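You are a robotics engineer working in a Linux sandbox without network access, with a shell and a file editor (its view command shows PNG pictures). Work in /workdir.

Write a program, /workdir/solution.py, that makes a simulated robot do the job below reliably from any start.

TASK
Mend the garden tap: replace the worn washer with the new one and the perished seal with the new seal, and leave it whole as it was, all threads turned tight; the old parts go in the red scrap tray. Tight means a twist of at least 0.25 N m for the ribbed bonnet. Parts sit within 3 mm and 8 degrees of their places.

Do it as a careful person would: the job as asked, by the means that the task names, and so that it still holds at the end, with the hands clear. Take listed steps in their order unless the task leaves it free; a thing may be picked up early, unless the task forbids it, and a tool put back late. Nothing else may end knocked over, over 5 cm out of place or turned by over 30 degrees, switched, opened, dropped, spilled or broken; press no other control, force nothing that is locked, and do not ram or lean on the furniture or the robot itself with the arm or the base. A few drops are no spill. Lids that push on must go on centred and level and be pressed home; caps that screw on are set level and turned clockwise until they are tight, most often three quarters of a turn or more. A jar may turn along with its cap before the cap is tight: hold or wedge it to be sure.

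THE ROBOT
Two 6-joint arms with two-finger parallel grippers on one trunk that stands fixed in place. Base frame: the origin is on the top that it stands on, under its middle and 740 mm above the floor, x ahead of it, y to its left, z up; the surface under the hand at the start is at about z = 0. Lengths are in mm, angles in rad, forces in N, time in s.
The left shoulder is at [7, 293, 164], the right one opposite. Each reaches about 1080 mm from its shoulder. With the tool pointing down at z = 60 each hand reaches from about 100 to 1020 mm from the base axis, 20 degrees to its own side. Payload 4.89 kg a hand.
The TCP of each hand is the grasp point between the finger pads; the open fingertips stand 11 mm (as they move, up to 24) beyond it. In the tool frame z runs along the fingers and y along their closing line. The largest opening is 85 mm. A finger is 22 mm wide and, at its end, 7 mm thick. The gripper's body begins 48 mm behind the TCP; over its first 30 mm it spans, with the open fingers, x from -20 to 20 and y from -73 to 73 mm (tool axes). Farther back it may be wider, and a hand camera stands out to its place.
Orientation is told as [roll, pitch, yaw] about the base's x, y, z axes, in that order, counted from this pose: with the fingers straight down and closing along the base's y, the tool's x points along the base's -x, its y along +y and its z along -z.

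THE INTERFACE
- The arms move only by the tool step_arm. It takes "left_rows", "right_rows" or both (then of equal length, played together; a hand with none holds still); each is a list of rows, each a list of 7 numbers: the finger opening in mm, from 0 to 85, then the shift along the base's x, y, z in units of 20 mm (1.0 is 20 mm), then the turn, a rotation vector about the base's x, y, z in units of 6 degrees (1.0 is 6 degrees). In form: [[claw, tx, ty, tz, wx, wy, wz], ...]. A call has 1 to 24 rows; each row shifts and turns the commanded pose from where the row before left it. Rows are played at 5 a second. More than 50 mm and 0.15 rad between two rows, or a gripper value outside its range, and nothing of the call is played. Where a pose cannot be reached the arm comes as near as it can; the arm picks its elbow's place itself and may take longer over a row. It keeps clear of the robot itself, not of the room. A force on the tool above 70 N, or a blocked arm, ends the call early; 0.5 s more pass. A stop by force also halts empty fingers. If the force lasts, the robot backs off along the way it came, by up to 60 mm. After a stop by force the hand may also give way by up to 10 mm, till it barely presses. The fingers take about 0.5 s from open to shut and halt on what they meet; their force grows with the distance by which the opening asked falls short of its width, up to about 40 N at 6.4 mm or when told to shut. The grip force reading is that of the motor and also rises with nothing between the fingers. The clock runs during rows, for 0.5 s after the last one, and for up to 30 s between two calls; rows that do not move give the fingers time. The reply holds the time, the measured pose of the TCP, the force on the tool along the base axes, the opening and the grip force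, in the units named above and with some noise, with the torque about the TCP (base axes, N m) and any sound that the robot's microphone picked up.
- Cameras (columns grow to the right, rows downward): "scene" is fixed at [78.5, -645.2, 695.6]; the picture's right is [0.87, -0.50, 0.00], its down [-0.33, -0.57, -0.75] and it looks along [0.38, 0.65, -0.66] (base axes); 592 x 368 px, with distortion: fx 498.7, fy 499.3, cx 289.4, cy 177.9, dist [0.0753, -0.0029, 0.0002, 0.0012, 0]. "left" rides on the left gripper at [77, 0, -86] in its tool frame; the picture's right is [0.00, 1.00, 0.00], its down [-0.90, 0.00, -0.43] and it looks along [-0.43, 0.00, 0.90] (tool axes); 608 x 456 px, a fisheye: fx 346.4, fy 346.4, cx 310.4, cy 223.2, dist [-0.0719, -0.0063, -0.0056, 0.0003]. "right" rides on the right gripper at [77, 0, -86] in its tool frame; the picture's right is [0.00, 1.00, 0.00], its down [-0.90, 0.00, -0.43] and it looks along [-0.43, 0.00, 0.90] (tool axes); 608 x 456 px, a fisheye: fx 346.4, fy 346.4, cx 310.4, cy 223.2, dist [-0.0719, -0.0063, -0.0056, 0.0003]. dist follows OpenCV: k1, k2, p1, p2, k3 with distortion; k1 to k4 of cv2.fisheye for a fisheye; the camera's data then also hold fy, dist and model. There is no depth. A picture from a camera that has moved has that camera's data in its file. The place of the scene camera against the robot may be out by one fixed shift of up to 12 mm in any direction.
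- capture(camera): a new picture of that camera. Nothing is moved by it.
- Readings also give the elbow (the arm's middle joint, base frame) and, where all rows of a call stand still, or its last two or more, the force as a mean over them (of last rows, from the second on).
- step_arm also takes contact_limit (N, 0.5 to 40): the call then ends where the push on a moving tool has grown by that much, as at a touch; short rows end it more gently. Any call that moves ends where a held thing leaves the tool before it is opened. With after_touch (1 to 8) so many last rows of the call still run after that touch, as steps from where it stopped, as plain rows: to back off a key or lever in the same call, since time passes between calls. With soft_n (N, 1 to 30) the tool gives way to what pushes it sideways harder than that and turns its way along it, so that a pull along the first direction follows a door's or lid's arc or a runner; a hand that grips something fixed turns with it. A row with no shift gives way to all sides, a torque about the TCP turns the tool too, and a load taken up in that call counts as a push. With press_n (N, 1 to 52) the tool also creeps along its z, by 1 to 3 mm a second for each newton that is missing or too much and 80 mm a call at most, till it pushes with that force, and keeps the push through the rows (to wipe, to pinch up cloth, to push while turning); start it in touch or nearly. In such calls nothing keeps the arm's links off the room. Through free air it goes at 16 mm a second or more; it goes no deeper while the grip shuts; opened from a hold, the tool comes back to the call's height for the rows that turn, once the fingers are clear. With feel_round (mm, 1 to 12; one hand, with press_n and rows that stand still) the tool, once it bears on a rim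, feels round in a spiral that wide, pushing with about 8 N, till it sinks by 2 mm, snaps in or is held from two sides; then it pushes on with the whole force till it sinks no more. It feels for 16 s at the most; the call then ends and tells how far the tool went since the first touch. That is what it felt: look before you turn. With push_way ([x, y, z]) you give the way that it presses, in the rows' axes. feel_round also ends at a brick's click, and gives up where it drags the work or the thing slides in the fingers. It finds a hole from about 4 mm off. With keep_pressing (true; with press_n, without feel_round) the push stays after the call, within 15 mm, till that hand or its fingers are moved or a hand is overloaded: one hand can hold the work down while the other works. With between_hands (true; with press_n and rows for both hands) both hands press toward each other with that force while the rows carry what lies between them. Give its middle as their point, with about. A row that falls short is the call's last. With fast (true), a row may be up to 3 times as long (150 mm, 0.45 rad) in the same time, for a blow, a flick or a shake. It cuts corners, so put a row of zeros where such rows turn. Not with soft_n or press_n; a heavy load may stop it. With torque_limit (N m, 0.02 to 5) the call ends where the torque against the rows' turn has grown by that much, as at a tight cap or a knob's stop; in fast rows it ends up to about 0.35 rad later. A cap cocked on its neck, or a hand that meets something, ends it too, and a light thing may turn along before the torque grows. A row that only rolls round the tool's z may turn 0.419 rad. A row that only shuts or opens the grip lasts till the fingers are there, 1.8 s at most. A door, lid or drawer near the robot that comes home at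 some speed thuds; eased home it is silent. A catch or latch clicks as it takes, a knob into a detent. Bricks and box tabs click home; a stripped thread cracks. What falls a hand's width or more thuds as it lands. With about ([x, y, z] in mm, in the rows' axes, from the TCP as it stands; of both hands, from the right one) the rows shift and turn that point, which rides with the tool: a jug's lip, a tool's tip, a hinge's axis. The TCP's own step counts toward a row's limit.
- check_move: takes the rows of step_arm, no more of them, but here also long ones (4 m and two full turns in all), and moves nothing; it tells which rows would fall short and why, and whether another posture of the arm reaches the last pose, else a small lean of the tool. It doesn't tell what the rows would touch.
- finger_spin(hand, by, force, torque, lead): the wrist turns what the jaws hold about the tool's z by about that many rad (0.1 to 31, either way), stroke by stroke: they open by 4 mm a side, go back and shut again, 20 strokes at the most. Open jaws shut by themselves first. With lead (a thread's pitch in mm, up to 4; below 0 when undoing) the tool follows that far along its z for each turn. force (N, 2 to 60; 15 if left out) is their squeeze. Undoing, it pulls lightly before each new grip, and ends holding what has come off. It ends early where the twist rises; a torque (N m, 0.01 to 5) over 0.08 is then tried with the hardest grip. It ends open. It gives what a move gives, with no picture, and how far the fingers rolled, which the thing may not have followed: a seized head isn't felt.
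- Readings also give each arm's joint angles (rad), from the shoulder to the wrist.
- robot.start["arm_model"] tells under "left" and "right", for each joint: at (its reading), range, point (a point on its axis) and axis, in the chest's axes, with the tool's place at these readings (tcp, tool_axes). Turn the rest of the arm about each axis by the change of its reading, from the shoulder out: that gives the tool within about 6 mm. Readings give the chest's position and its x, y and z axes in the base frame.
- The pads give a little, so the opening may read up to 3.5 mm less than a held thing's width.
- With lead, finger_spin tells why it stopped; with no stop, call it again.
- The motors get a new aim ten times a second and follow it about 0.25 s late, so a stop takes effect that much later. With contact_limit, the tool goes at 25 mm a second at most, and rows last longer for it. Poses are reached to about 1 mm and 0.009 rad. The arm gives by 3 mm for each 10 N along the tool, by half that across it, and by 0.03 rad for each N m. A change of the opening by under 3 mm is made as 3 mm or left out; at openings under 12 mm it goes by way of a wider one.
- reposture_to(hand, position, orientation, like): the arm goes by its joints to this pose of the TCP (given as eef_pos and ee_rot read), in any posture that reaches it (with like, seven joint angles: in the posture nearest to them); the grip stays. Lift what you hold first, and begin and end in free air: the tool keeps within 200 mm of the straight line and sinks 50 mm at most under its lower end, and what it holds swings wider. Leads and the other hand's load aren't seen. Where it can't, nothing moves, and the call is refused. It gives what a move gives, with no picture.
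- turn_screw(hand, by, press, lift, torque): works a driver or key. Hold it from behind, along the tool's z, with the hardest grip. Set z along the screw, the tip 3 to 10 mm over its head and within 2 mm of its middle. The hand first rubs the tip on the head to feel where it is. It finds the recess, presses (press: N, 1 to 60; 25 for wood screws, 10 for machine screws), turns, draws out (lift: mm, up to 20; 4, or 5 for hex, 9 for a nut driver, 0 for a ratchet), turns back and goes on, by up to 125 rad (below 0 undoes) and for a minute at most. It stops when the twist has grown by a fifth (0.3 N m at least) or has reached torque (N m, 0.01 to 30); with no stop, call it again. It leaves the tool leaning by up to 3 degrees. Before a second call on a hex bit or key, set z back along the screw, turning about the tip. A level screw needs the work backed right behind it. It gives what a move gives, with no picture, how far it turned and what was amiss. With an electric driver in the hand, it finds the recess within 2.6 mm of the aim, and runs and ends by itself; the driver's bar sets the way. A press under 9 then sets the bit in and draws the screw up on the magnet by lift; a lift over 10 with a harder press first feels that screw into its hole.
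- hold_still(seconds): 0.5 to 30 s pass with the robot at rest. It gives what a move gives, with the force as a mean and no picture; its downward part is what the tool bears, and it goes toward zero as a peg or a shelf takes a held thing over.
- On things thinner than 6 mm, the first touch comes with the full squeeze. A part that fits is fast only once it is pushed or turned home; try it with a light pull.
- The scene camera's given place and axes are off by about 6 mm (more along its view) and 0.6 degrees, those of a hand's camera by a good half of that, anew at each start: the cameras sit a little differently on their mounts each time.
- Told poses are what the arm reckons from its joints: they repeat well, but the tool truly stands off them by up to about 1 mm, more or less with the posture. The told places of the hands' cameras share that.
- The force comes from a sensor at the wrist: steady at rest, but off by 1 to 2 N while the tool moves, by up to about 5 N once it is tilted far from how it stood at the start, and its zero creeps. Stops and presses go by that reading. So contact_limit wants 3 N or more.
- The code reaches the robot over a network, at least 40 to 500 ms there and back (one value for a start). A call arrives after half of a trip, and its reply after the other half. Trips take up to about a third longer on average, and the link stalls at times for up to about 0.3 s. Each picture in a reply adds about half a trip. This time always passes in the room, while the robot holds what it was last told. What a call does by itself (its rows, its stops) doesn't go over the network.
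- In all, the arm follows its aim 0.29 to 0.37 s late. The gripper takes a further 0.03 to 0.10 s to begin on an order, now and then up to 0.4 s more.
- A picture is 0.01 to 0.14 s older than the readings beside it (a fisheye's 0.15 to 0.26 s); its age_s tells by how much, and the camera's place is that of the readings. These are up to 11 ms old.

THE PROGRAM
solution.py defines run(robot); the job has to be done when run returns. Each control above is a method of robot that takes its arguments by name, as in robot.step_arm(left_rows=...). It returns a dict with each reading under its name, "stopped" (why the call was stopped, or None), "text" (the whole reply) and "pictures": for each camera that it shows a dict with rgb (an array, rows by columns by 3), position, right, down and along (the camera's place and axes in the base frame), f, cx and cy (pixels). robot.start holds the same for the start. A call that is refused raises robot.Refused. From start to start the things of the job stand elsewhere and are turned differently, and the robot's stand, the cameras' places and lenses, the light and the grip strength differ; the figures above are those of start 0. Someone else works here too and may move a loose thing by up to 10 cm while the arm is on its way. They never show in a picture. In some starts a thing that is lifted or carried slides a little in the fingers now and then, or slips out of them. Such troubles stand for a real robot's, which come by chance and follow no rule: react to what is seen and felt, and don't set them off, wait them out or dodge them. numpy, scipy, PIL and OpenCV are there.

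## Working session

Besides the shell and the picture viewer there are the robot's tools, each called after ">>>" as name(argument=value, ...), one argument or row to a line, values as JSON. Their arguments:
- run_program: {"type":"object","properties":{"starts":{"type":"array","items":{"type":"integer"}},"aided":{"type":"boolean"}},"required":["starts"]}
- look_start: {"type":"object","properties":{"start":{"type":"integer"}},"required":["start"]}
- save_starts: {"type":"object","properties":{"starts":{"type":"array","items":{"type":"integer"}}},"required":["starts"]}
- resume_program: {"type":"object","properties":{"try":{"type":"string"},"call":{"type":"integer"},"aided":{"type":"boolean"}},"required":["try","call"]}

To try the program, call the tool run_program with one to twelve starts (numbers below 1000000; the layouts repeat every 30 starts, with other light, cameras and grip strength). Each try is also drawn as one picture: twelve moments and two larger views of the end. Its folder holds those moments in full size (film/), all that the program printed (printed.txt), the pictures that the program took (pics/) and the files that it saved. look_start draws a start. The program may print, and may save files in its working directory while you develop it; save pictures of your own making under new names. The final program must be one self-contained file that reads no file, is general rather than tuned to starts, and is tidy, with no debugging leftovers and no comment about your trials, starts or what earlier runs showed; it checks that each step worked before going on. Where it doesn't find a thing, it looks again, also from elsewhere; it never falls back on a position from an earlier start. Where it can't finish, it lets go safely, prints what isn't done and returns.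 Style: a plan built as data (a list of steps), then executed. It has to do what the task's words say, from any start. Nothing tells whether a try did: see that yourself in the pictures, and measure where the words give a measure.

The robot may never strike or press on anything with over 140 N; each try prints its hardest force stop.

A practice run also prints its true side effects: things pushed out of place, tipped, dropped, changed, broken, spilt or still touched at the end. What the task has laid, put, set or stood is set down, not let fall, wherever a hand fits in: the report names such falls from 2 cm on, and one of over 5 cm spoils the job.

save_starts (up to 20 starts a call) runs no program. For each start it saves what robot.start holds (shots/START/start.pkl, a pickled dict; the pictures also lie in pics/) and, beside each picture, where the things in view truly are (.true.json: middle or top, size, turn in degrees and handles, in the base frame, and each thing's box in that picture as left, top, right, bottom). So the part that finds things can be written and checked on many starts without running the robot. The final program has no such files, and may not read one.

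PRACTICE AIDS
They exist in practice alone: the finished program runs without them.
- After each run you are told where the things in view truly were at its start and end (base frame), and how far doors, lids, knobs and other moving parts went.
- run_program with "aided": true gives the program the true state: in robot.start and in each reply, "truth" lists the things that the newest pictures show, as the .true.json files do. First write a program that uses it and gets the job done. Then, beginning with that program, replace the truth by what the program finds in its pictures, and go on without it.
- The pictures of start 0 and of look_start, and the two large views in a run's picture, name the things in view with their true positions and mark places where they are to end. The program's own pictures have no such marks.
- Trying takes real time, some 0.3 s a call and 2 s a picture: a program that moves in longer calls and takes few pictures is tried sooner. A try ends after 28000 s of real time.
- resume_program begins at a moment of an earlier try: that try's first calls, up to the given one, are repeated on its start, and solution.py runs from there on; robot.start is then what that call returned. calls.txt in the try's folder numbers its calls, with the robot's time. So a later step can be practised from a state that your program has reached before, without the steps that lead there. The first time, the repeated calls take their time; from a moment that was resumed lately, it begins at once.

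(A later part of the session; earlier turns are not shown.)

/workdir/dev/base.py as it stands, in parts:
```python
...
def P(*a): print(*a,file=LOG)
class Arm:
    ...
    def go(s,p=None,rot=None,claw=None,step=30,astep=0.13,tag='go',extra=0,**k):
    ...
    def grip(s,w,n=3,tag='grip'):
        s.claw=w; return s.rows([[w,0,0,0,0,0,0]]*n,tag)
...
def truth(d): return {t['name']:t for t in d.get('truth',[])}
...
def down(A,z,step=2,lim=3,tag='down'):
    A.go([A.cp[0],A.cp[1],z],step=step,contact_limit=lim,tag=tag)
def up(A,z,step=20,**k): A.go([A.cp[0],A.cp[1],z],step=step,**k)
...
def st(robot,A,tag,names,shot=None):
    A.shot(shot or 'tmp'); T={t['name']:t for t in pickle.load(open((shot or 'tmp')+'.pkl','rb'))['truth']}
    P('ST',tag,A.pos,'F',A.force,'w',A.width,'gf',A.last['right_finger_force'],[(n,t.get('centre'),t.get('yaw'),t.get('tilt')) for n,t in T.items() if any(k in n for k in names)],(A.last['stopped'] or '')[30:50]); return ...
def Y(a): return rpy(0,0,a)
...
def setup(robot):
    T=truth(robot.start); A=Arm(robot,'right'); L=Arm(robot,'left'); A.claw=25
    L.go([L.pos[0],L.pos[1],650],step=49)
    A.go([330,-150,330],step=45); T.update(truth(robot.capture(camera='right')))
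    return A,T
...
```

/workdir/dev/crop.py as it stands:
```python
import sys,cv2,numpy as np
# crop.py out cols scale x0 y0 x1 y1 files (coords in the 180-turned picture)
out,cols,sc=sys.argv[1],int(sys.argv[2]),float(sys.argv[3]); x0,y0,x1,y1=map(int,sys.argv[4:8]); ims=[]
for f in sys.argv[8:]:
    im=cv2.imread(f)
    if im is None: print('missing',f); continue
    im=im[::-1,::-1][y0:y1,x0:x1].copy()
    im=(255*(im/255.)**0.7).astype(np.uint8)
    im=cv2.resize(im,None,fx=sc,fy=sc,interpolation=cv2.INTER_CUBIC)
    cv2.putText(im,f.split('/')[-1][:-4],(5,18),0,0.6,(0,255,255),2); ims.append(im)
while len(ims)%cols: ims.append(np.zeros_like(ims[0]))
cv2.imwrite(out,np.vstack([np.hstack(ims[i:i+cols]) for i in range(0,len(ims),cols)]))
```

>>> run_program(
  starts=[0,1,2,7,14,18,21,23],
  aided=true,
)

```text
start 0: the program ran to its end; ended at 34 s after 17 calls; force stops 0; side effects: none; picture: runs/026_start0/film.png
truly, at the start (base frame, mm): new washer middle [427.0, -39.0, 16.0], turned 81.0 degrees; new seal middle [307.0, -209.0, 21.0], turned -127.0 degrees; ribbed bonnet middle [268.0, -50.0, 110.0], turned -90.0 degrees; blue handwheel middle [268.0, -50.0, 152.0], turned -90.0 degrees; perished seal middle [268.0, -50.0, 90.0], turned -90.0 degrees; tap scrap top [288.0, 200.0, 4.0], turned -90.0 degrees; garden tap leaflet middle [560.0, -97.0, 133.0], turned -92.0 degrees; red scrap tray middle [288.0, 200.0, 11.0], turned -90.0 degrees; single bobbin block middle [307.0, -209.0, 11.0], turned -127.0 degrees
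truly, at the end (base frame, mm): new washer middle [307.0, -210.0, 38.0], turned -98.0 degrees; new seal middle [313.0, -206.0, 22.0], turned -112.0 degrees; ribbed bonnet middle [268.0, -50.0, 110.0], turned -90.0 degrees; blue handwheel middle [268.0, -50.0, 152.0], turned -90.0 degrees; perished seal middle [268.0, -50.0, 90.0], turned -90.0 degrees; tap scrap top [288.0, 200.0, 4.0], turned -90.0 degrees; single bobbin block middle [307.0, -209.0, 11.0], turned -127.0 degrees; garden tap leaflet middle [560.0, -97.0, 133.0], turned -92.0 degrees; red scrap tray middle [288.0, 200.0, 11.0], turned -90.0 degrees

start 1: the program ran to its end; ended at 38 s after 20 calls; force stops 0; side effects: tap washer is still touched; picture: runs/026_start1/film.png
truly, at the start (base frame, mm): new washer middle [309.0, -267.0, 16.0], turned 117.0 degrees; new seal middle [431.0, -147.0, 21.0], turned -117.0 degrees; brass spindle middle [268.0, -100.0, 125.0], turned -90.0 degrees; ribbed bonnet middle [268.0, -100.0, 110.0], turned -90.0 degrees; blue handwheel middle [268.0, -100.0, 152.0], turned -90.0 degrees; perished seal middle [268.0, -100.0, 90.0], turned -90.0 degrees; tap scrap top [288.0, 150.0, 4.0], turned -90.0 degrees; garden tap leaflet middle [636.0, -38.0, 133.0], turned -95.0 degrees; steel parts dish middle [648.0, -620.0, 21.0], turned -90.0 degrees; single bobbin block middle [431.0, -147.0, 11.0], turned -117.0 degrees
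truly, at the end (base frame, mm): new washer middle [431.0, -147.0, 38.0], turned -63.0 degrees; new seal middle [438.0, -150.0, 22.0], turned -129.0 degrees; ribbed bonnet middle [268.0, -100.0, 110.0], turned -90.0 degrees; blue handwheel middle [268.0, -100.0, 152.0], turned -90.0 degrees; perished seal middle [268.0, -100.0, 90.0], turned -90.0 degrees; tap scrap top [288.0, 150.0, 4.0], turned -90.0 degrees; single bobbin block middle [430.0, -147.0, 11.0], turned -118.0 degrees; garden tap leaflet middle [636.0, -38.0, 133.0], turned -95.0 degrees; red scrap tray middle [288.0, 150.0, 11.0], turned -90.0 degrees

start 2: the program ran to its end; ended at 35 s after 17 calls; force stops 0; side effects: none; picture: runs/026_start2/film.png
truly, at the start (base frame, mm): new washer middle [378.0, -118.0, 16.0], turned -77.0 degrees; new seal middle [284.0, -216.0, 21.0], turned -117.0 degrees; ribbed bonnet middle [268.0, -50.0, 110.0], turned -90.0 degrees; blue handwheel middle [268.0, -50.0, 152.0], turned -90.0 degrees; perished seal middle [268.0, -50.0, 90.0], turned -90.0 degrees; tap scrap top [288.0, 200.0, 4.0], turned -90.0 degrees; garden tap leaflet middle [527.0, -91.0, 133.0], turned -96.0 degrees; red scrap tray middle [288.0, 200.0, 11.0], turned -90.0 degrees
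truly, at the end (base frame, mm): new washer middle [284.0, -215.0, 38.0], turned 95.0 degrees; new seal middle [290.0, -213.0, 23.0], turned -112.0 degrees; ribbed bonnet middle [268.0, -50.0, 110.0], turned -90.0 degrees; blue handwheel middle [268.0, -50.0, 152.0], turned -90.0 degrees; perished seal middle [268.0, -50.0, 90.0], turned -90.0 degrees; tap scrap top [288.0, 200.0, 4.0], turned -90.0 degrees; single bobbin block middle [284.0, -216.0, 11.0], turned -117.0 degrees; garden tap leaflet middle [527.0, -91.0, 133.0], turned -96.0 degrees

start 7: the program ran to its end; ended at 28 s after 17 calls; force stops 0; side effects: none; picture: runs/026_start7/film.png
truly, at the start (base frame, mm): new washer middle [237.0, -224.0, 16.0], turned 35.0 degrees; new seal middle [349.0, -84.0, 21.0], turned -97.0 degrees; brass spindle middle [218.0, -50.0, 125.0], turned -90.0 degrees; ribbed bonnet middle [218.0, -50.0, 110.0], turned -90.0 degrees; blue handwheel middle [218.0, -50.0, 152.0], turned -90.0 degrees; perished seal middle [218.0, -50.0, 90.0], turned -90.0 degrees; tap scrap top [238.0, 200.0, 4.0], turned -90.0 degrees; garden tap leaflet middle [534.0, 54.0, 133.0], turned -95.0 degrees; single bobbin block middle [349.0, -84.0, 11.0], turned -97.0 degrees; lid middle [628.0, 430.0, 153.0], turned -90.0 degrees; red scrap tray middle [238.0, 200.0, 11.0], turned -90.0 degrees
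truly, at the end (base frame, mm): new washer middle [348.0, -86.0, 38.0], turned -146.0 degrees; new seal middle [347.0, -81.0, 26.0], turned -97.0 degrees; brass spindle middle [218.0, -50.0, 125.0], turned -90.0 degrees; ribbed bonnet middle [218.0, -50.0, 110.0], turned -90.0 degrees; blue handwheel middle [218.0, -50.0, 152.0], turned -90.0 degrees; perished seal middle [218.0, -50.0, 90.0], turned -90.0 degrees; tap scrap top [238.0, 200.0, 4.0], turned -90.0 degrees; single bobbin block middle [349.0, -84.0, 11.0], turned -97.0 degrees; garden tap leaflet middle [534.0, 54.0, 133.0], turned -95.0 degrees; red scrap tray middle [238.0, 200.0, 11.0], turned -90.0 degrees

start 14: the program ran to its end; ended at 44 s after 34 calls; force stops 0; side effects: none; picture: runs/026_start14/film.png
truly, at the start (base frame, mm): new washer middle [472.0, -76.0, 16.0], turned 128.0 degrees; new seal middle [305.0, -138.0, 21.0], turned -90.0 degrees; ribbed bonnet middle [268.0, 0.0, 110.0], turned -90.0 degrees; blue handwheel middle [268.0, 0.0, 152.0], turned -90.0 degrees; perished seal middle [268.0, 0.0, 90.0], turned -90.0 degrees; tap scrap top [288.0, 250.0, 4.0], turned -90.0 degrees; garden tap leaflet middle [611.0, -72.0, 133.0], turned -87.0 degrees; lid middle [678.0, 480.0, 153.0], turned -90.0 degrees; penetrating oil can middle [678.0, 480.0, 81.0], turned -90.0 degrees; single bobbin block middle [305.0, -138.0, 11.0], turned -90.0 degrees
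truly, at the end (base frame, mm): new washer middle [305.0, -138.0, 38.0], turned -143.0 degrees; new seal middle [278.0, -144.0, 12.0], turned -111.0 degrees; ribbed bonnet middle [268.0, 0.0, 110.0], turned -90.0 degrees; blue handwheel middle [268.0, 0.0, 152.0], turned -90.0 degrees; perished seal middle [268.0, 0.0, 90.0], turned -90.0 degrees; tap scrap top [288.0, 250.0, 4.0], turned -90.0 degrees; single bobbin block middle [306.0, -138.0, 11.0], turned -90.0 degrees; garden tap leaflet middle [611.0, -72.0, 133.0], turned -87.0 degrees; red scrap tray middle [288.0, 250.0, 11.0], turned -90.0 degrees

start 18: the program ran to its end; ended at 24 s after 16 calls; force stops 0; side effects: none; picture: runs/026_start18/film.png
truly, at the start (base frame, mm): new washer middle [108.0, -96.0, 16.0], turned -71.0 degrees; new seal middle [357.0, -189.0, 21.0], turned -102.0 degrees; ribbed bonnet middle [268.0, 0.0, 110.0], turned -90.0 degrees; blue handwheel middle [268.0, 0.0, 152.0], turned -90.0 degrees; perished seal middle [268.0, 0.0, 90.0], turned -90.0 degrees; tap scrap top [288.0, 250.0, 4.0], turned -90.0 degrees; garden tap leaflet middle [544.0, 98.0, 133.0], turned -88.0 degrees; single bobbin block middle [357.0, -189.0, 11.0], turned -102.0 degrees
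truly, at the end (base frame, mm): new washer middle [358.0, -189.0, 38.0], turned -71.0 degrees; new seal middle [357.0, -189.0, 21.0], turned -98.0 degrees; ribbed bonnet middle [268.0, 0.0, 110.0], turned -90.0 degrees; blue handwheel middle [268.0, 0.0, 152.0], turned -90.0 degrees; perished seal middle [268.0, 0.0, 90.0], turned -90.0 degrees; tap scrap top [288.0, 250.0, 4.0], turned -90.0 degrees; single bobbin block middle [357.0, -189.0, 11.0], turned -102.0 degrees; garden tap leaflet middle [544.0, 98.0, 133.0], turned -88.0 degrees

start 21: the program ran to its end; ended at 51 s after 34 calls; force stops 0; side effects: tap rests is still touched; picture: runs/026_start21/film.png
truly, at the start (base frame, mm): new washer middle [247.0, -236.0, 16.0], turned -34.0 degrees; new seal middle [262.0, -102.0, 21.0], turned -108.0 degrees; brass spindle middle [218.0, 50.0, 125.0], turned -90.0 degrees; ribbed bonnet middle [218.0, 50.0, 110.0], turned -90.0 degrees; blue handwheel middle [218.0, 50.0, 152.0], turned -90.0 degrees; perished seal middle [218.0, 50.0, 90.0], turned -90.0 degrees; tap scrap top [238.0, 300.0, 4.0], turned -90.0 degrees; garden tap leaflet middle [487.0, 31.0, 133.0], turned -97.0 degrees; lid middle [628.0, 530.0, 153.0], turned -90.0 degrees; penetrating oil can middle [628.0, 530.0, 81.0], turned -90.0 degrees; single bobbin block middle [262.0, -102.0, 11.0], turned -108.0 degrees
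truly, at the end (base frame, mm):

start 23: the program ran to its end; ended at 70 s after 55 calls; force stops 0; side effects: tap washer is still touched; picture: runs/026_start23/film.png
truly, at the start (base frame, mm): new washer middle [136.0, -169.0, 16.0], turned 34.0 degrees; new seal middle [307.0, -70.0, 21.0], turned -68.0 degrees; brass spindle middle [268.0, 50.0, 125.0], turned -90.0 degrees; ribbed bonnet middle [268.0, 50.0, 110.0], turned -90.0 degrees; blue handwheel middle [268.0, 50.0, 152.0], turned -90.0 degrees; perished seal middle [268.0, 50.0, 90.0], turned -90.0 degrees; tap scrap top [288.0, 300.0, 4.0], turned -90.0 degrees; lid middle [678.0, 530.0, 153.0], turned -90.0 degrees; penetrating oil can middle [678.0, 530.0, 81.0], turned -90.0 degrees; garden tap leaflet middle [552.0, 52.0, 133.0], turned -108.0 degrees; single bobbin block middle [307.0, -70.0, 11.0], turned -68.0 degrees
truly, at the end (base frame, mm): new washer middle [307.0, -70.0, 38.0], turned 124.0 degrees; new seal middle [311.0, -66.0, 23.0], turned -45.0 degrees; brass spindle middle [268.0, 50.0, 125.0], turned -90.0 degrees; ribbed bonnet middle [268.0, 50.0, 110.0], turned -90.0 degrees; blue handwheel middle [268.0, 50.0, 152.0], turned -90.0 degrees; perished seal middle [268.0, 50.0, 90.0], turned -90.0 degrees; tap scrap top [288.0, 300.0, 4.0], turned -90.0 degrees; single bobbin block middle [306.0, -70.0, 11.0], turned -68.0 degrees; garden tap leaflet middle [552.0, 52.0, 133.0], turned -108.0 degrees; red scrap tray middle [288.0, 300.0, 11.0], turned -90.0 degrees
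```

```bash
cd /workdir; grep RES runs/026*/log.txt | cut -c10-200
```

```text
start0/log.txt:RES mode 2 off 11.8 157.9 w 0.0 tilt 39 [6.7 3.3]  the held thing left
start1/log.txt:RES mode 2 off 12.1 21.9 w 16.8 tilt 1 [-0.8 -0.3] 
start1/log.txt:RES      back 52.0 w 7.7 tilt 36 [ 7. -3.]
start14/log.txt:RES mode 2 off 10.9 16.2 w 16.7 tilt 1 [-0.3  0.1] 
start14/log.txt:RES      back 10.9 w 35.1 tilt 1 [1. 1.]
start14/log.txt:RES mode 0 off 11.4 16.2 w 16.7 tilt 0 [-0.5 -0.2] 
start14/log.txt:RES      back 14.9 w 36.5 tilt 0 [1. 0.]
start14/log.txt:RES mode 1 off 11.5 120.5 w 0.0 tilt 39 [-28.2  -6. ]  the held thing left
start18/log.txt:RES mode 0 off 11.9 108.3 w 0.0 tilt 3 [0.5 0.8]  the held thing left
start2/log.txt:RES mode 2 off 12.1 157.0 w 0.0 tilt 31 [6.4 3. ]  the held thing left
start21/log.txt:RES mode 1 off 11.4 14.0 w 35.5 tilt 0 [-0.4  0.2] 
start21/log.txt:RES      back 19.9 w 17.3 tilt 3 [1. 0.]
start21/log.txt:RES mode 2 off 11.5 10.3 w 40.5 tilt 19 [-1.6 -0.8] 
start21/log.txt:RES      back 10.0 w 40.5 tilt 20 [1. 0.]
start21/log.txt:RES mode 0 off 10.7 130.1 w 35.1 tilt -1 [-262.5  102.5] 
start23/log.txt:RES mode 0 off 11.3 16.8 w 17.2 tilt 0 [-0.7  0.1] 
start23/log.txt:RES      back 15.4 w 37.2 tilt 0 [0. 0.]
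start23/log.txt:RES mode 1 off 10.9 16.6 w 17.2 tilt 0 [0.3 0.1] 
start23/log.txt:RES      back 14.8 w 36.8 tilt 0 [0. 0.]
start23/log.txt:RES mode 2 off 10.6 16.2 w 16.8 tilt 0 [-0.8 -0.6] 
start23/log.txt:RES      back 15.3 w 36.4 tilt 0 [ 0. -1.]
start23/log.txt:RES mode 0 off 11.1 14.9 w 16.8 tilt 2 [-0.7  0.4] 
start23/log.txt:RES      back 14.4 w 36.4 tilt 1 [1. 0.]
start23/log.txt:RES mode 1 off 10.9 22.1 w 16.8 tilt 1 [-0.2  0.7] 
start23/log.txt:RES      back 50.5 w 8.1 tilt 30 [4. 4.]
start7/log.txt:RES mode 1 off 11.5 106.8 w 0.0 tilt 18 [-2.1  2.9]  the held thing left
```

```bash
cd /workdir; cat > dev/m4.py <<'EOF'
def lean(yaw,phi): return Y(yaw)*Rot.from_rotvec([phi,0,0])
def run(robot):
    A,T=setup(robot); c=np.array(T['new seal']['centre']); tap=np.array(T['blue handwheel']['centre'])
    k0=int(c[0]+c[1])%4
    for k in range(3):
        phi,w0,rin=[(30,20,0.5),(20,24,-4),(38,17,3),(30,20,4)][(k0+k)%4]; ph=np.radians(phi)
        # outward is -y; the hand leans toward -y
        u=np.array([0,-1.,0]); R=lean(0,ph); zt=R.apply([0,0,-1]); yt=np.cos(ph)*u-np.sin(ph)*np.array([0,0,1.])
        Pin=np.array([c[0],c[1],22.])+rin*u; tcp=Pin-24.1*zt+w0/2*yt
        A.go([tcp[0],tcp[1],max(A.cp[2],80)],R,claw=w0,step=45); A.go(tcp+[0,0,4],step=45); down(A,tcp[2]-4,1); z1=A.pos[2]-tcp[2]; f1=A.force[2]
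        A.go(A.cp-[0,0,0.8]); f2=A.force[2]
        A.grip(0,3); T=st(robot,A,'shut',['new seal','bobb'],f's{k}'); r=T['new seal']; w1=A.width; f3=A.force.copy()
        up(A,A.pos[2]+25,8); A.go(rot=Y(0)); T=st(robot,A,'up',['new seal','bobb'],f'u{k}'); r2=T['new seal']; b=np.array(T['single bobbin block']['centre'])
        P('RES phi',phi,w0,rin,'touch',round(z1,1),f1,f2,f3,'w',w1,A.width,'tilt',r['tilt'],r2['tilt'],'rel',np.array(r2['centre'])-A.pos,'blk',(b-c)[:2])
        if r2['centre'][2]>30:
            e=np.array(r2['centre'])-A.pos
            A.go([b[0]-e[0],b[1]-e[1],50]); down(A,42,1); A.grip(17,2); up(A,70); T=st(robot,A,'back',['new seal','bobb']); r2=T['new seal']
            P('RES     back',np.array(r2['centre'])-T['single bobbin block']['centre'],r2['tilt'])
        c=np.array(T['single bobbin block']['centre'])
        if r2['tilt']>2 or abs(r2['centre'][2]-21)>1: return
EOF
cat dev/base.py dev/m4.py > solution.py
```

```text
(no output)
```

>>> run_program(
  starts=[1,7,14,18,11,12],
  aided=true,
)

```text
start 1: the program ran to its end; ended at 26 s after 17 calls; force stops 0; side effects: none; picture: runs/027_start1/film.png
truly, at the start (base frame, mm): new washer middle [309.0, -267.0, 16.0], turned 117.0 degrees; new seal middle [431.0, -147.0, 21.0], turned -117.0 degrees; brass spindle middle [268.0, -100.0, 125.0], turned -90.0 degrees; ribbed bonnet middle [268.0, -100.0, 110.0], turned -90.0 degrees; blue handwheel middle [268.0, -100.0, 152.0], turned -90.0 degrees; perished seal middle [268.0, -100.0, 90.0], turned -90.0 degrees; tap scrap top [288.0, 150.0, 4.0], turned -90.0 degrees; garden tap leaflet middle [636.0, -38.0, 133.0], turned -95.0 degrees; steel parts dish middle [648.0, -620.0, 21.0], turned -90.0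 degrees; single bobbin block middle [431.0, -147.0, 11.0], turned -117.0 degrees
truly, at the end (base frame, mm): new washer middle [309.0, -267.0, 16.0], turned 117.0 degrees; new seal middle [431.0, -139.0, 18.0], turned -124.0 degrees; ribbed bonnet middle [268.0, -100.0, 110.0], turned -90.0 degrees; blue handwheel middle [268.0, -100.0, 152.0], turned -90.0 degrees; perished seal middle [268.0, -100.0, 90.0], turned -90.0 degrees; tap scrap top [288.0, 150.0, 4.0], turned -90.0 degrees; single bobbin block middle [432.0, -126.0, 11.0], turned -114.0 degrees; garden tap leaflet middle [636.0, -38.0, 133.0], turned -95.0 degrees; red scrap tray middle [288.0, 150.0, 11.0], turned -90.0 degrees

start 7: the program ran to its end; ended at 32 s after 26 calls; force stops 0; side effects: none; picture: runs/027_start7/film.png
truly, at the start (base frame, mm): new washer middle [237.0, -224.0, 16.0], turned 35.0 degrees; new seal middle [349.0, -84.0, 21.0], turned -97.0 degrees; brass spindle middle [218.0, -50.0, 125.0], turned -90.0 degrees; ribbed bonnet middle [218.0, -50.0, 110.0], turned -90.0 degrees; blue handwheel middle [218.0, -50.0, 152.0], turned -90.0 degrees; perished seal middle [218.0, -50.0, 90.0], turned -90.0 degrees; tap scrap top [238.0, 200.0, 4.0], turned -90.0 degrees; garden tap leaflet middle [534.0, 54.0, 133.0], turned -95.0 degrees; single bobbin block middle [349.0, -84.0, 11.0], turned -97.0 degrees; lid middle [628.0, 430.0, 153.0], turned -90.0 degrees; red scrap tray middle [238.0, 200.0, 11.0], turned -90.0 degrees
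truly, at the end (base frame, mm): new washer middle [237.0, -224.0, 16.0], turned 35.0 degrees; new seal middle [357.0, 89.0, 2.0], turned 113.0 degrees; brass spindle middle [218.0, -50.0, 125.0], turned -90.0 degrees; ribbed bonnet middle [218.0, -50.0, 110.0], turned -90.0 degrees; blue handwheel middle [218.0, -50.0, 152.0], turned -90.0 degrees; perished seal middle [218.0, -50.0, 90.0], turned -90.0 degrees; tap scrap top [238.0, 200.0, 4.0], turned -90.0 degrees; single bobbin block middle [349.0, -78.0, 11.0], turned -79.0 degrees; garden tap leaflet middle [534.0, 54.0, 133.0], turned -95.0 degrees; red scrap tray middle [238.0, 200.0, 11.0], turned -90.0 degrees

start 14: the program ran to its end; ended at 16 s after 12 calls; force stops 0; side effects: none; picture: runs/027_start14/film.png
truly, at the start (base frame, mm): new washer middle [472.0, -76.0, 16.0], turned 128.0 degrees; new seal middle [305.0, -138.0, 21.0], turned -90.0 degrees; ribbed bonnet middle [268.0, 0.0, 110.0], turned -90.0 degrees; blue handwheel middle [268.0, 0.0, 152.0], turned -90.0 degrees; perished seal middle [268.0, 0.0, 90.0], turned -90.0 degrees; tap scrap top [288.0, 250.0, 4.0], turned -90.0 degrees; garden tap leaflet middle [611.0, -72.0, 133.0], turned -87.0 degrees; lid middle [678.0, 480.0, 153.0], turned -90.0 degrees; penetrating oil can middle [678.0, 480.0, 81.0], turned -90.0 degrees; single bobbin block middle [305.0, -138.0, 11.0], turned -90.0 degrees
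truly, at the end (base frame, mm): new washer middle [472.0, -76.0, 16.0], turned 128.0 degrees; new seal middle [305.0, -131.0, 21.0], turned -101.0 degrees; ribbed bonnet middle [268.0, 0.0, 110.0], turned -90.0 degrees; blue handwheel middle [268.0, 0.0, 152.0], turned -90.0 degrees; perished seal middle [268.0, 0.0, 90.0], turned -90.0 degrees; tap scrap top [288.0, 250.0, 4.0], turned -90.0 degrees; single bobbin block middle [305.0, -136.0, 11.0], turned -90.0 degrees; garden tap leaflet middle [611.0, -72.0, 133.0], turned -87.0 degrees; red scrap tray middle [288.0, 250.0, 11.0], turned -90.0 degrees

start 18: the program ran to its end; ended at 23 s after 17 calls; force stops 0; side effects: none; picture: runs/027_start18/film.png
truly, at the start (base frame, mm): new washer middle [108.0, -96.0, 16.0], turned -71.0 degrees; new seal middle [357.0, -189.0, 21.0], turned -102.0 degrees; ribbed bonnet middle [268.0, 0.0, 110.0], turned -90.0 degrees; blue handwheel middle [268.0, 0.0, 152.0], turned -90.0 degrees; perished seal middle [268.0, 0.0, 90.0], turned -90.0 degrees; tap scrap top [288.0, 250.0, 4.0], turned -90.0 degrees; garden tap leaflet middle [544.0, 98.0, 133.0], turned -88.0 degrees; single bobbin block middle [357.0, -189.0, 11.0], turned -102.0 degrees
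truly, at the end (base frame, mm): new washer middle [108.0, -96.0, 16.0], turned -71.0 degrees; new seal middle [351.0, -184.0, 19.0], turned -86.0 degrees; ribbed bonnet middle [268.0, 0.0, 110.0], turned -90.0 degrees; blue handwheel middle [268.0, 0.0, 152.0], turned -90.0 degrees; perished seal middle [268.0, 0.0, 90.0], turned -90.0 degrees; tap scrap top [288.0, 250.0, 4.0], turned -90.0 degrees; single bobbin block middle [352.0, -170.0, 11.0], turned -101.0 degrees; garden tap leaflet middle [544.0, 98.0, 133.0], turned -88.0 degrees; steel parts dish middle [648.0, -520.0, 21.0], turned -90.0 degrees

start 11: the program ran to its end; ended at 25 s after 17 calls; force stops 0; side effects: tap seal is still touched; picture: runs/027_start11/film.png
truly, at the start (base frame, mm): new washer middle [53.0, -80.0, 16.0], turned -63.0 degrees; new seal middle [382.0, -150.0, 21.0], turned -93.0 degrees; ribbed bonnet middle [218.0, -50.0, 110.0], turned -90.0 degrees; blue handwheel middle [218.0, -50.0, 152.0], turned -90.0 degrees; perished seal middle [218.0, -50.0, 90.0], turned -90.0 degrees; tap scrap top [238.0, 200.0, 4.0], turned -90.0 degrees; lid middle [628.0, 430.0, 153.0], turned -90.0 degrees; garden tap leaflet middle [579.0, -71.0, 133.0], turned -96.0 degrees; steel parts dish middle [598.0, -570.0, 21.0], turned -90.0 degrees; single bobbin block middle [382.0, -150.0, 11.0], turned -93.0 degrees; penetrating oil can middle [628.0, 430.0, 81.0], turned -90.0 degrees
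truly, at the end (base frame, mm): new washer middle [53.0, -80.0, 16.0], turned -63.0 degrees; new seal middle [382.0, -138.0, 49.0], turned -90.0 degrees; ribbed bonnet middle [218.0, -50.0, 110.0], turned -90.0 degrees; blue handwheel middle [218.0, -50.0, 152.0], turned -90.0 degrees; perished seal middle [218.0, -50.0, 90.0], turned -90.0 degrees; tap scrap top [238.0, 200.0, 4.0], turned -90.0 degrees; single bobbin block middle [381.0, -129.0, 11.0], turned -91.0 degrees; garden tap leaflet middle [579.0, -71.0, 133.0], turned -96.0 degrees; red scrap tray middle [238.0, 200.0, 11.0], turned -90.0 degrees

start 12: the program ran to its end; ended at 23 s after 17 calls; force stops 0; side effects: tap seal is still touched; picture: runs/027_start12/film.png
truly, at the start (base frame, mm): new washer middle [359.0, -17.0, 16.0], turned -109.0 degrees; new seal middle [387.0, -167.0, 21.0], turned -63.0 degrees; brass spindle middle [268.0, 0.0, 125.0], turned -90.0 degrees; ribbed bonnet middle [268.0, 0.0, 110.0], turned -90.0 degrees; blue handwheel middle [268.0, 0.0, 152.0], turned -90.0 degrees; perished seal middle [268.0, 0.0, 90.0], turned -90.0 degrees; tap scrap top [288.0, 250.0, 4.0], turned -90.0 degrees; lid middle [678.0, 480.0, 153.0], turned -90.0 degrees; penetrating oil can middle [678.0, 480.0, 81.0], turned -90.0 degrees; garden tap leaflet middle [598.0, 31.0, 133.0], turned -94.0 degrees; single bobbin block middle [387.0, -167.0, 11.0], turned -63.0 degrees
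truly, at the end (base frame, mm): new washer middle [359.0, -17.0, 16.0], turned -109.0 degrees; new seal middle [388.0, -155.0, 49.0], turned -60.0 degrees; brass spindle middle [268.0, 0.0, 125.0], turned -90.0 degrees; ribbed bonnet middle [268.0, 0.0, 110.0], turned -90.0 degrees; blue handwheel middle [268.0, 0.0, 152.0], turned -90.0 degrees; perished seal middle [268.0, 0.0, 90.0], turned -90.0 degrees; tap scrap top [288.0, 250.0, 4.0], turned -90.0 degrees; single bobbin block middle [389.0, -147.0, 11.0], turned -60.0 degrees; garden tap leaflet middle [598.0, 31.0, 133.0], turned -94.0 degrees; steel parts dish middle [648.0, -520.0, 21.0], turned -90.0 degrees; red scrap tray middle [288.0, 250.0, 11.0], turned -90.0 degrees
```

```bash
cd /workdir; grep RES runs/027*/log.txt | cut -c10-220
```

```text
start1/log.txt:RES phi 30 20 0.5 touch -0.8 0.9 6.4 [-0.8  0.5 12.1] w 8.0 8.0 tilt 1 32 rel [ -1.1  12.4 -29.6] blk [0. 4.]
start1/log.txt:RES     back [ -1. -13.   7.] 29
start11/log.txt:RES phi 30 20 0.5 touch -1.5 1.4 3.5 [-2.  -1.5 11. ] w 7.6 7.6 tilt 2 32 rel [ -0.3  12.8 -28.7] blk [-1.  5.]
start11/log.txt:RES     back [ 0. -9. 38.] 9
start12/log.txt:RES phi 30 20 0.5 touch -1.7 0.5 2.3 [ 2.1 -1.  11. ] w 7.7 7.7 tilt 2 31 rel [ -0.1  13.3 -27.7] blk [1. 5.]
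start12/log.txt:RES     back [-1. -8. 38.] 9
start14/log.txt:RES phi 30 20 4 touch -1.3 -0.1 3.2 [-0.1 -2.  12.7] w 7.6 0.0 tilt 0 11 rel [  0.8  31.7 -43.5] blk [0. 2.]
start18/log.txt:RES phi 30 20 0.5 touch -1.3 1.3 4.8 [-1.5 -1.3 12.9] w 8.4 5.6 tilt 0 39 rel [ -6.8  12.7 -30.2] blk [-7.  1.]
start18/log.txt:RES     back [ -1. -14.   8.] 29
start7/log.txt:RES phi 20 24 -4 touch -0.6 0.7 2.7 [ 0.2  1.3 11.8] w 7.1 7.1 tilt 9 14 rel [ -0.7  13.9 -26.3] blk [0. 5.]
start7/log.txt:RES     back [-1.  0. 10.] 0
start7/log.txt:RES phi 38 17 3 touch 0.8 0.7 2.8 [-0.1  0.5  9.4] w 7.7 0.0 tilt 0 180 rel [  7.5 191.7 -61.4] blk [0. 0.]
```

```bash
cd /workdir; cat > dev/m5.py <<'EOF'
def run(robot):
    A=Arm(robot,'right'); A.claw=48; c=np.array([268.,-50.]); S=['perish','worn']
    T=truth(robot.capture(camera='scene')); T.update(truth(robot.capture(camera='right')))
    blk=np.array(T['single bobbin block']['centre'][:2],float); tray=np.array([288.,200.])
    for yo in (0,0.26):
        A.go([c[0],c[1],118],Y(-1.57+yo),claw=40); A.grip(25,3); P('ST neck',yo,A.width,A.last['right_finger_force'])
    A.grip(44,2); A.go([c[0],c[1],109.8],Y(-1.57)); A.grip(33,3)
    up(A,125.5,5); A.go(A.cp+[0,3,0]); st(robot,A,'shifted',S); down(A,122,1); A.grip(44,2); st(robot,A,'N1',S,'n1')
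    up(A,160); A.go([c[0],c[1],160],claw=22); up(A,134); A.grip(0,2); up(A,200,8); st(robot,A,'washer out',S,'n1b')
    up(A,230); A.go([blk[0],blk[1],230],Y(0),step=45); up(A,72,45); down(A,60,1); P('ST boss',A.pos); A.grip(20,2); up(A,230,45)
    # wall grip on the neck
    A.go([c[0],c[1]-4.5,230],Y(0),claw=28,step=45); up(A,132,30); down(A,120,1); st(robot,A,'rim',S,'w0'); up(A,A.pos[2]+1.0); A.grip(0,3); st(robot,A,'wall',S,'w1')
    up(A,150,5); st(robot,A,'lifted',S,'w2')
    up(A,200); A.go([tray[0],tray[1]-30,200],step=45); up(A,60,45); down(A,20,1); st(robot,A,'tray',S,'w3'); A.grip(16,2); up(A,200,45); st(robot,A,'tray',S,'w4')
    # perch the new seal
    S=['new seal','worn','bobb']
    A.go([blk[0],blk[1],200],Y(-1.57),claw=46,step=45); up(A,38,45); A.grip(33,3); up(A,42.5,2); A.go(A.cp+[0,3.5,0]); st(robot,A,'shifted',S); A.grip(44,2); st(robot,A,'B1',S,'b1')
    up(A,100); A.grip(22,1); A.go([blk[0],blk[1],66]); A.grip(0,2); up(A,220,20); A.go([tray[0],tray[1]+30,220],Y(0),step=45); up(A,54,45); down(A,40,1); A.grip(20,2); up(A,220,45)
    A.go([blk[0],blk[1]-10.5,220],claw=17,step=45); up(A,52,45); down(A,40,1); st(robot,A,'boss',S,'b2'); up(A,A.pos[2]+0.3); A.grip(0,3); st(robot,A,'wall',S,'b3'); up(A,80,5); T=st(robot,A,'lifted',S,'b4')
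    e=np.array(T['new seal']['centre'])-A.pos
    up(A,200,40); A.go([c[0]-e[0],c[1]-e[1],200],step=45); up(A,140); st(robot,A,'over',S,'b5')
EOF
cat dev/base.py dev/m5.py > solution.py
```

```text
(no output)
```

>>> resume_program(
  try="020_start0",
  call=111,
  aided=true,
)

```text
start 0: the program ran to its end; ended at 349 s after 76 calls; force stops 0; side effects: tap seal is still touched; picture: runs/028_start0/film.png
truly, at the start (base frame, mm): new washer middle [427.0, -39.0, 16.0], turned 81.0 degrees; new seal middle [307.0, -209.0, 21.0], turned -127.0 degrees; ribbed bonnet middle [268.0, -50.0, 110.0], turned -90.0 degrees; blue handwheel middle [268.0, -50.0, 152.0], turned -90.0 degrees; perished seal middle [268.0, -50.0, 90.0], turned -90.0 degrees; tap scrap top [288.0, 200.0, 4.0], turned -90.0 degrees; garden tap leaflet middle [560.0, -97.0, 133.0], turned -92.0 degrees; red scrap tray middle [288.0, 200.0, 11.0], turned -90.0 degrees; single bobbin block middle [307.0, -209.0, 11.0], turned -127.0 degrees
truly, at the end (base frame, mm): new washer middle [427.0, -39.0, 16.0], turned 81.0 degrees; new seal middle [268.0, -49.0, 116.0], turned -124.0 degrees; brass spindle middle [300.0, 110.0, 30.0], turned 0.0 degrees; ribbed bonnet middle [368.0, 129.0, 19.0], turned 138.0 degrees; blue handwheel middle [367.0, 60.0, 11.0], turned 0.0 degrees; worn washer middle [288.0, 168.0, 20.0], turned 78.0 degrees; perished seal middle [268.0, -50.0, 90.0], turned -90.0 degrees; tap scrap top [288.0, 191.0, 4.0], turned -90.0 degrees; single bobbin block middle [306.0, -211.0, 11.0], turned -127.0 degrees; red scrap tray middle [288.0, 191.0, 11.0], turned -90.0 degrees; garden tap leaflet middle [560.0, -97.0, 133.0], turned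 -92.0 degrees
```

```bash
cd /workdir; grep ST runs/028*/log.txt | cut -c1-290; cd runs/028*; python ../../dev/crop.py ../../v/a.png 4 1.6 190 60 420 300 n1.png n1b.png w0.png w1.png w2.png w3.png b1.png b2.png b3.png b4.png b5.png
```

```text
ST neck 0 28.0 20.0
ST neck 0.26 28.7 24.2
ST shifted [268.2 -46.3 125.4] F [-0.8 -0.4 -0.5] w 36.8 gf 19.0 [('worn washer', [268.0, -50.0, 104.0], -90.0, 0), ('perished seal', [268.0, -47.0, 106.0], -90.0, 0)] 
ST N1 [268.4 -46.6 123.3] F [ 0.1 -0.6 -0.7] w 44.1 gf 0.1 [('worn washer', [268.0, -50.0, 104.0], -90.0, 0), ('perished seal', [268.0, -50.0, 90.0], -90.0, 0)] 
ST washer out [267.4 -50.3 199.5] F [ 0.  -0.4 -1.1] w 7.7 gf 40.5 [('worn washer', [267.0, -50.0, 170.0], -90.0, 0), ('perished seal', [268.0, -50.0, 90.0], -90.0, 0)] 
ST boss [ 306.5 -208.7   67.4]
ST rim [268.7 -54.7 125.8] F [ 0.1 -0.7 -0.7] w 27.6 gf 0.0 [('worn washer', [306.0, -209.0, 38.0], 1.0, 0), ('perished seal', [268.0, -50.0, 90.0], -90.0, 0)]  the force on the to
ST wall [268.6 -54.8 126.8] F [-0.2 -0.9 -1.2] w 0.0 gf 32.1 [('worn washer', [306.0, -209.0, 38.0], 1.0, 0), ('perished seal', [268.0, -50.0, 90.0], -90.0, 0)] 
ST lifted [268.5 -54.7 149.4] F [ 0.1 -0.3 -0.4] w 0.0 gf 31.8 [('worn washer', [306.0, -209.0, 38.0], 1.0, 0), ('perished seal', [268.0, -50.0, 90.0], -90.0, 0)] 
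ST tray [287.7 170.1  28. ] F [-0.4 -0.4 -0.1] w 0.0 gf 30.0 [('worn washer', [306.0, -209.0, 38.0], 1.0, 0), ('perished seal', [268.0, -50.0, 90.0], -90.0, 0)] : the force on the t
ST tray [287.3 169.8 199.6] F [ 0.4 -0.3 -0.8] w 16.1 gf 0.1 [('worn washer', [306.0, -209.0, 38.0], 1.0, 0), ('perished seal', [268.0, -50.0, 90.0], -90.0, 0)] 
ST shifted [ 306.7 -206.2   42.1] F [-0.1 -1.2 -0.9] w 37.4 gf 19.3 [('new seal', [306.0, -205.0, 25.0], -127.0, 0), ('worn washer', [307.0, -209.0, 38.0], 1.0, 0), ('single bobbin block', [307.0, -209.0, 11.0], -127.0, 0)] 
ST B1 [ 306.7 -206.2   42.1] F [-0.1 -1.1 -0.9] w 44.4 gf 0.0 [('new seal', [307.0, -205.0, 22.0], -127.0, 9), ('worn washer', [307.0, -209.0, 38.0], 1.0, 0), ('single bobbin block', [307.0, -209.0, 11.0], -127.0, 0)] 
ST boss [ 307.1 -220.1   46.1] F [-0.5 -0.6  0.7] w 16.4 gf 0.0 [('new seal', [309.0, -205.0, 21.0], -121.0, 14), ('worn washer', [288.0, 168.0, 20.0], 78.0, 0), ('single bobbin block', [306.0, -211.0, 11.0], -127.0, 0)]  the force on the to
ST wall [ 307.1 -220.1   46.1] F [-0.3 -1.   0.3] w 8.4 gf 40.1 [('new seal', [310.0, -206.0, 21.0], -124.0, 13), ('worn washer', [288.0, 168.0, 20.0], 78.0, 0), ('single bobbin block', [306.0, -211.0, 11.0], -127.0, 0)] 
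ST lifted [ 307.1 -219.5   79.8] F [ 0.3 -1.  -1. ] w 8.4 gf 39.3 [('new seal', [310.0, -205.0, 55.0], -124.0, 12), ('worn washer', [288.0, 168.0, 20.0], 78.0, 0), ('single bobbin block', [306.0, -211.0, 11.0], -127.0, 0)] 
ST over [265.2 -63.7 139.7] F [ 0.2 -0.7 -0.7] w 8.0 gf 40.0 [('new seal', [268.0, -49.0, 116.0], -124.0, 9), ('worn washer', [288.0, 168.0, 20.0], 78.0, 0), ('single bobbin block', [306.0, -211.0, 11.0], -127.0, 0)] 
```

View /workdir/v/a.png

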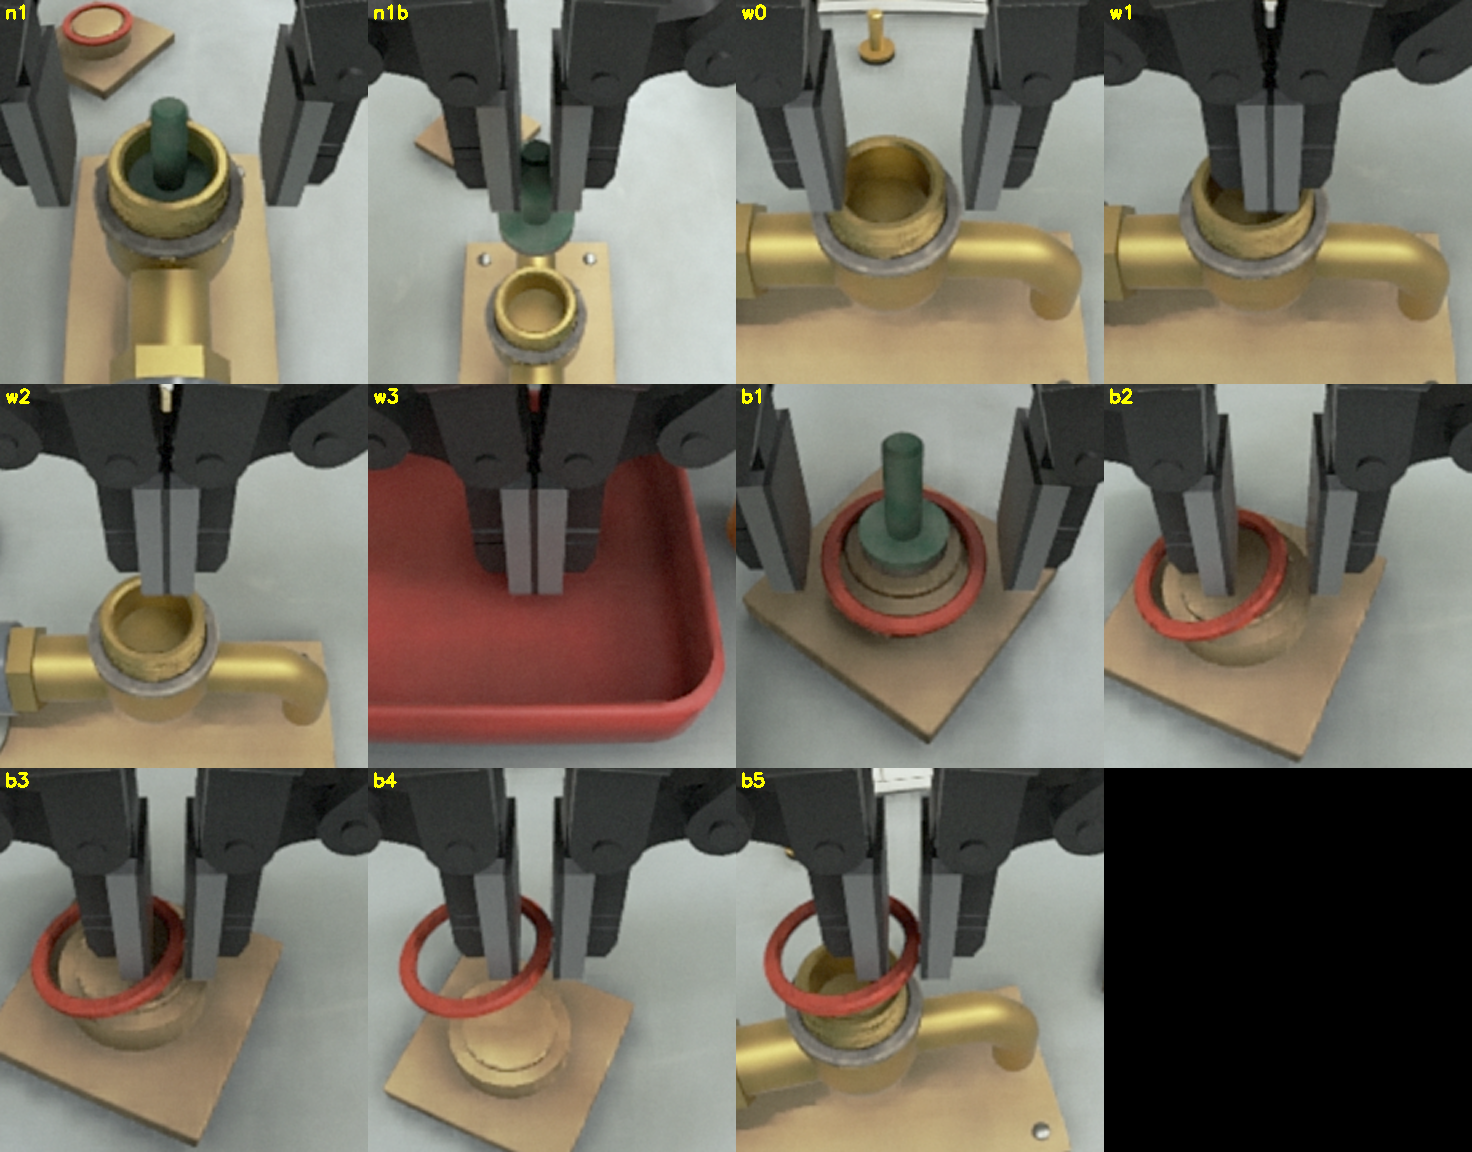

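```bash
cd /workdir; grep -A22 'ST B1' runs/028*/log.txt | cut -c1-250;  grep -B4 'ST N1' runs/028*/log.txt | cut -c1-250; tail -3 runs/028*/calls.txt; head -3 runs/028*/calls.txt
```

```text
ST B1 [ 306.7 -206.2   42.1] F [-0.1 -1.1 -0.9] w 44.4 gf 0.0 [('new seal', [307.0, -205.0, 22.0], -127.0, 9), ('worn washer', [307.0, -209.0, 38.0], 1.0, 0), ('single bobbin block', [307.0, -209.0, 11.0], -127.0, 0)] 
go t 309.8 [ 306.8 -206.4  100.1] F [-0.8 -0.6 -1.2] Tz -0.01 w 44.4 gf 0.2 
grip t 311.2 [ 306.8 -206.4  100. ] F [-0.8 -0.6 -1.1] Tz 0.0 w 21.7 gf 0.0 
go t 312.7 [ 307.2 -210.5   66.2] F [ 0.1 -0.2 -0.5] Tz 0.01 w 21.7 gf 0.1 
grip t 314.3 [ 307.  -210.5   66. ] F [ 0.1 -0.2 -0.4] Tz 0.01 w 7.7 gf 40.1 
go t 317.0 [ 306.6 -210.1  220.2] F [ 0.2 -0.9 -0.6] Tz 0.0 w 7.7 gf 39.8 
go t 320.4 [290.  167.2 219.9] F [-0.2 -0.6 -0.8] Tz 0.02 w 7.7 gf 39.3 
      ['right hand out of reach, approached as far as the arm can: row 12 (row 12: the arm would meet the other arm; short by 28.0 mm and 0.105 rad)']
go t 322.3 [290.  167.3  53.7] F [-0.4 -0.4 -0.8] Tz 0.02 w 7.7 gf 39.5 
down t 324.9 [289.9 167.4  48.7] F [ 0.   0.3 -0.1] Tz 0.02 w 7.7 gf 39.9 stopped in row 8 (right hand): the force on the tool changed
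grip t 326.5 [289.9 167.4  48.7] F [ 0.4  0.1 -0.4] Tz 0.03 w 19.6 gf 0.1 
go t 328.4 [290.1 167.7 220.5] F [ 0.2 -0.6 -0.5] Tz 0.0 w 19.6 gf 0.0 
go t 331.2 [ 307.1 -219.2  219.3] F [ 0.  -0.8 -0.5] Tz 0.0 w 16.4 gf 0.2 
go t 333.1 [ 307.1 -220.1   52.7] F [ 0.5 -0.2 -1.2] Tz 0.02 w 16.4 gf 0.1 
down t 335.6 [ 307.1 -220.1   46.1] F [-0.5 -0.6  0.7] Tz 0.02 w 16.4 gf 0.0 stopped in row 8 (right hand): the force on the tool changed
ST boss [ 307.1 -220.1   46.1] F [-0.5 -0.6  0.7] w 16.4 gf 0.0 [('new seal', [309.0, -205.0, 21.0], -121.0, 14), ('worn washer', [288.0, 168.0, 20.0], 78.0, 0), ('single bobbin block', [306.0, -211.0, 11.0], -127.0, 0)]  the force on the to
go t 337.5 [ 307.1 -220.1   46.1] F [-0.7 -0.9  0.3] Tz 0.03 w 16.4 gf 0.2 
grip t 339.3 [ 307.1 -220.1   46.1] F [-0.3 -1.   0.3] Tz 0.01 w 8.4 gf 40.1 
ST wall [ 307.1 -220.1   46.1] F [-0.3 -1.   0.3] w 8.4 gf 40.1 [('new seal', [310.0, -206.0, 21.0], -124.0, 13), ('worn washer', [288.0, 168.0, 20.0], 78.0, 0), ('single bobbin block', [306.0, -211.0, 11.0], -127.0, 0)] 
go t 342.4 [ 307.1 -219.5   79.8] F [ 0.3 -1.  -1. ] Tz 0.01 w 8.4 gf 39.3 
ST lifted [ 307.1 -219.5   79.8] F [ 0.3 -1.  -1. ] w 8.4 gf 39.3 [('new seal', [310.0, -205.0, 55.0], -124.0, 12), ('worn washer', [288.0, 168.0, 20.0], 78.0, 0), ('single bobbin block', [306.0, -211.0, 11.0], -127.0, 0)] 
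go t 344.6 [ 307.5 -219.5  199.7] F [-0.1  0.  -0.7] Tz 0.0 w 8.4 gf 39.8 
go t 346.5 [264.7 -63.9 199.7] F [-0.1 -0.6 -1. ] Tz 0.01 w 8.0 gf 40.0 
go t 235.1 [268.2 -46.3 125.4] F [-0.8 -0.4 -0.5] Tz 0.0 w 36.8 gf 19.0 
ST shifted [268.2 -46.3 125.4] F [-0.8 -0.4 -0.5] w 36.8 gf 19.0 [('worn washer', [268.0, -50.0, 104.0], -90.0, 0), ('perished seal', [268.0, -47.0, 106.0], -90.0, 0)] 
down t 237.3 [268.4 -46.7 123.3] F [-0.4 -1.  -0.7] Tz 0.0 w 36.8 gf 19.0 stopped in row 4 (right hand): the force on the tool changed
grip t 238.9 [268.4 -46.6 123.3] F [ 0.1 -0.6 -0.7] Tz 0.0 w 44.1 gf 0.1 
ST N1 [268.4 -46.6 123.3] F [ 0.1 -0.6 -0.7] w 44.1 gf 0.1 [('worn washer', [268.0, -50.0, 104.0], -90.0, 0), ('perished seal', [268.0, -50.0, 90.0], -90.0, 0)] 
185 346.5 s step_arm
186 348.1 s step_arm
187 348.5 s capture
1 2.4 s step_arm
2 5.1 s step_arm
3 7.1 s step_arm
```

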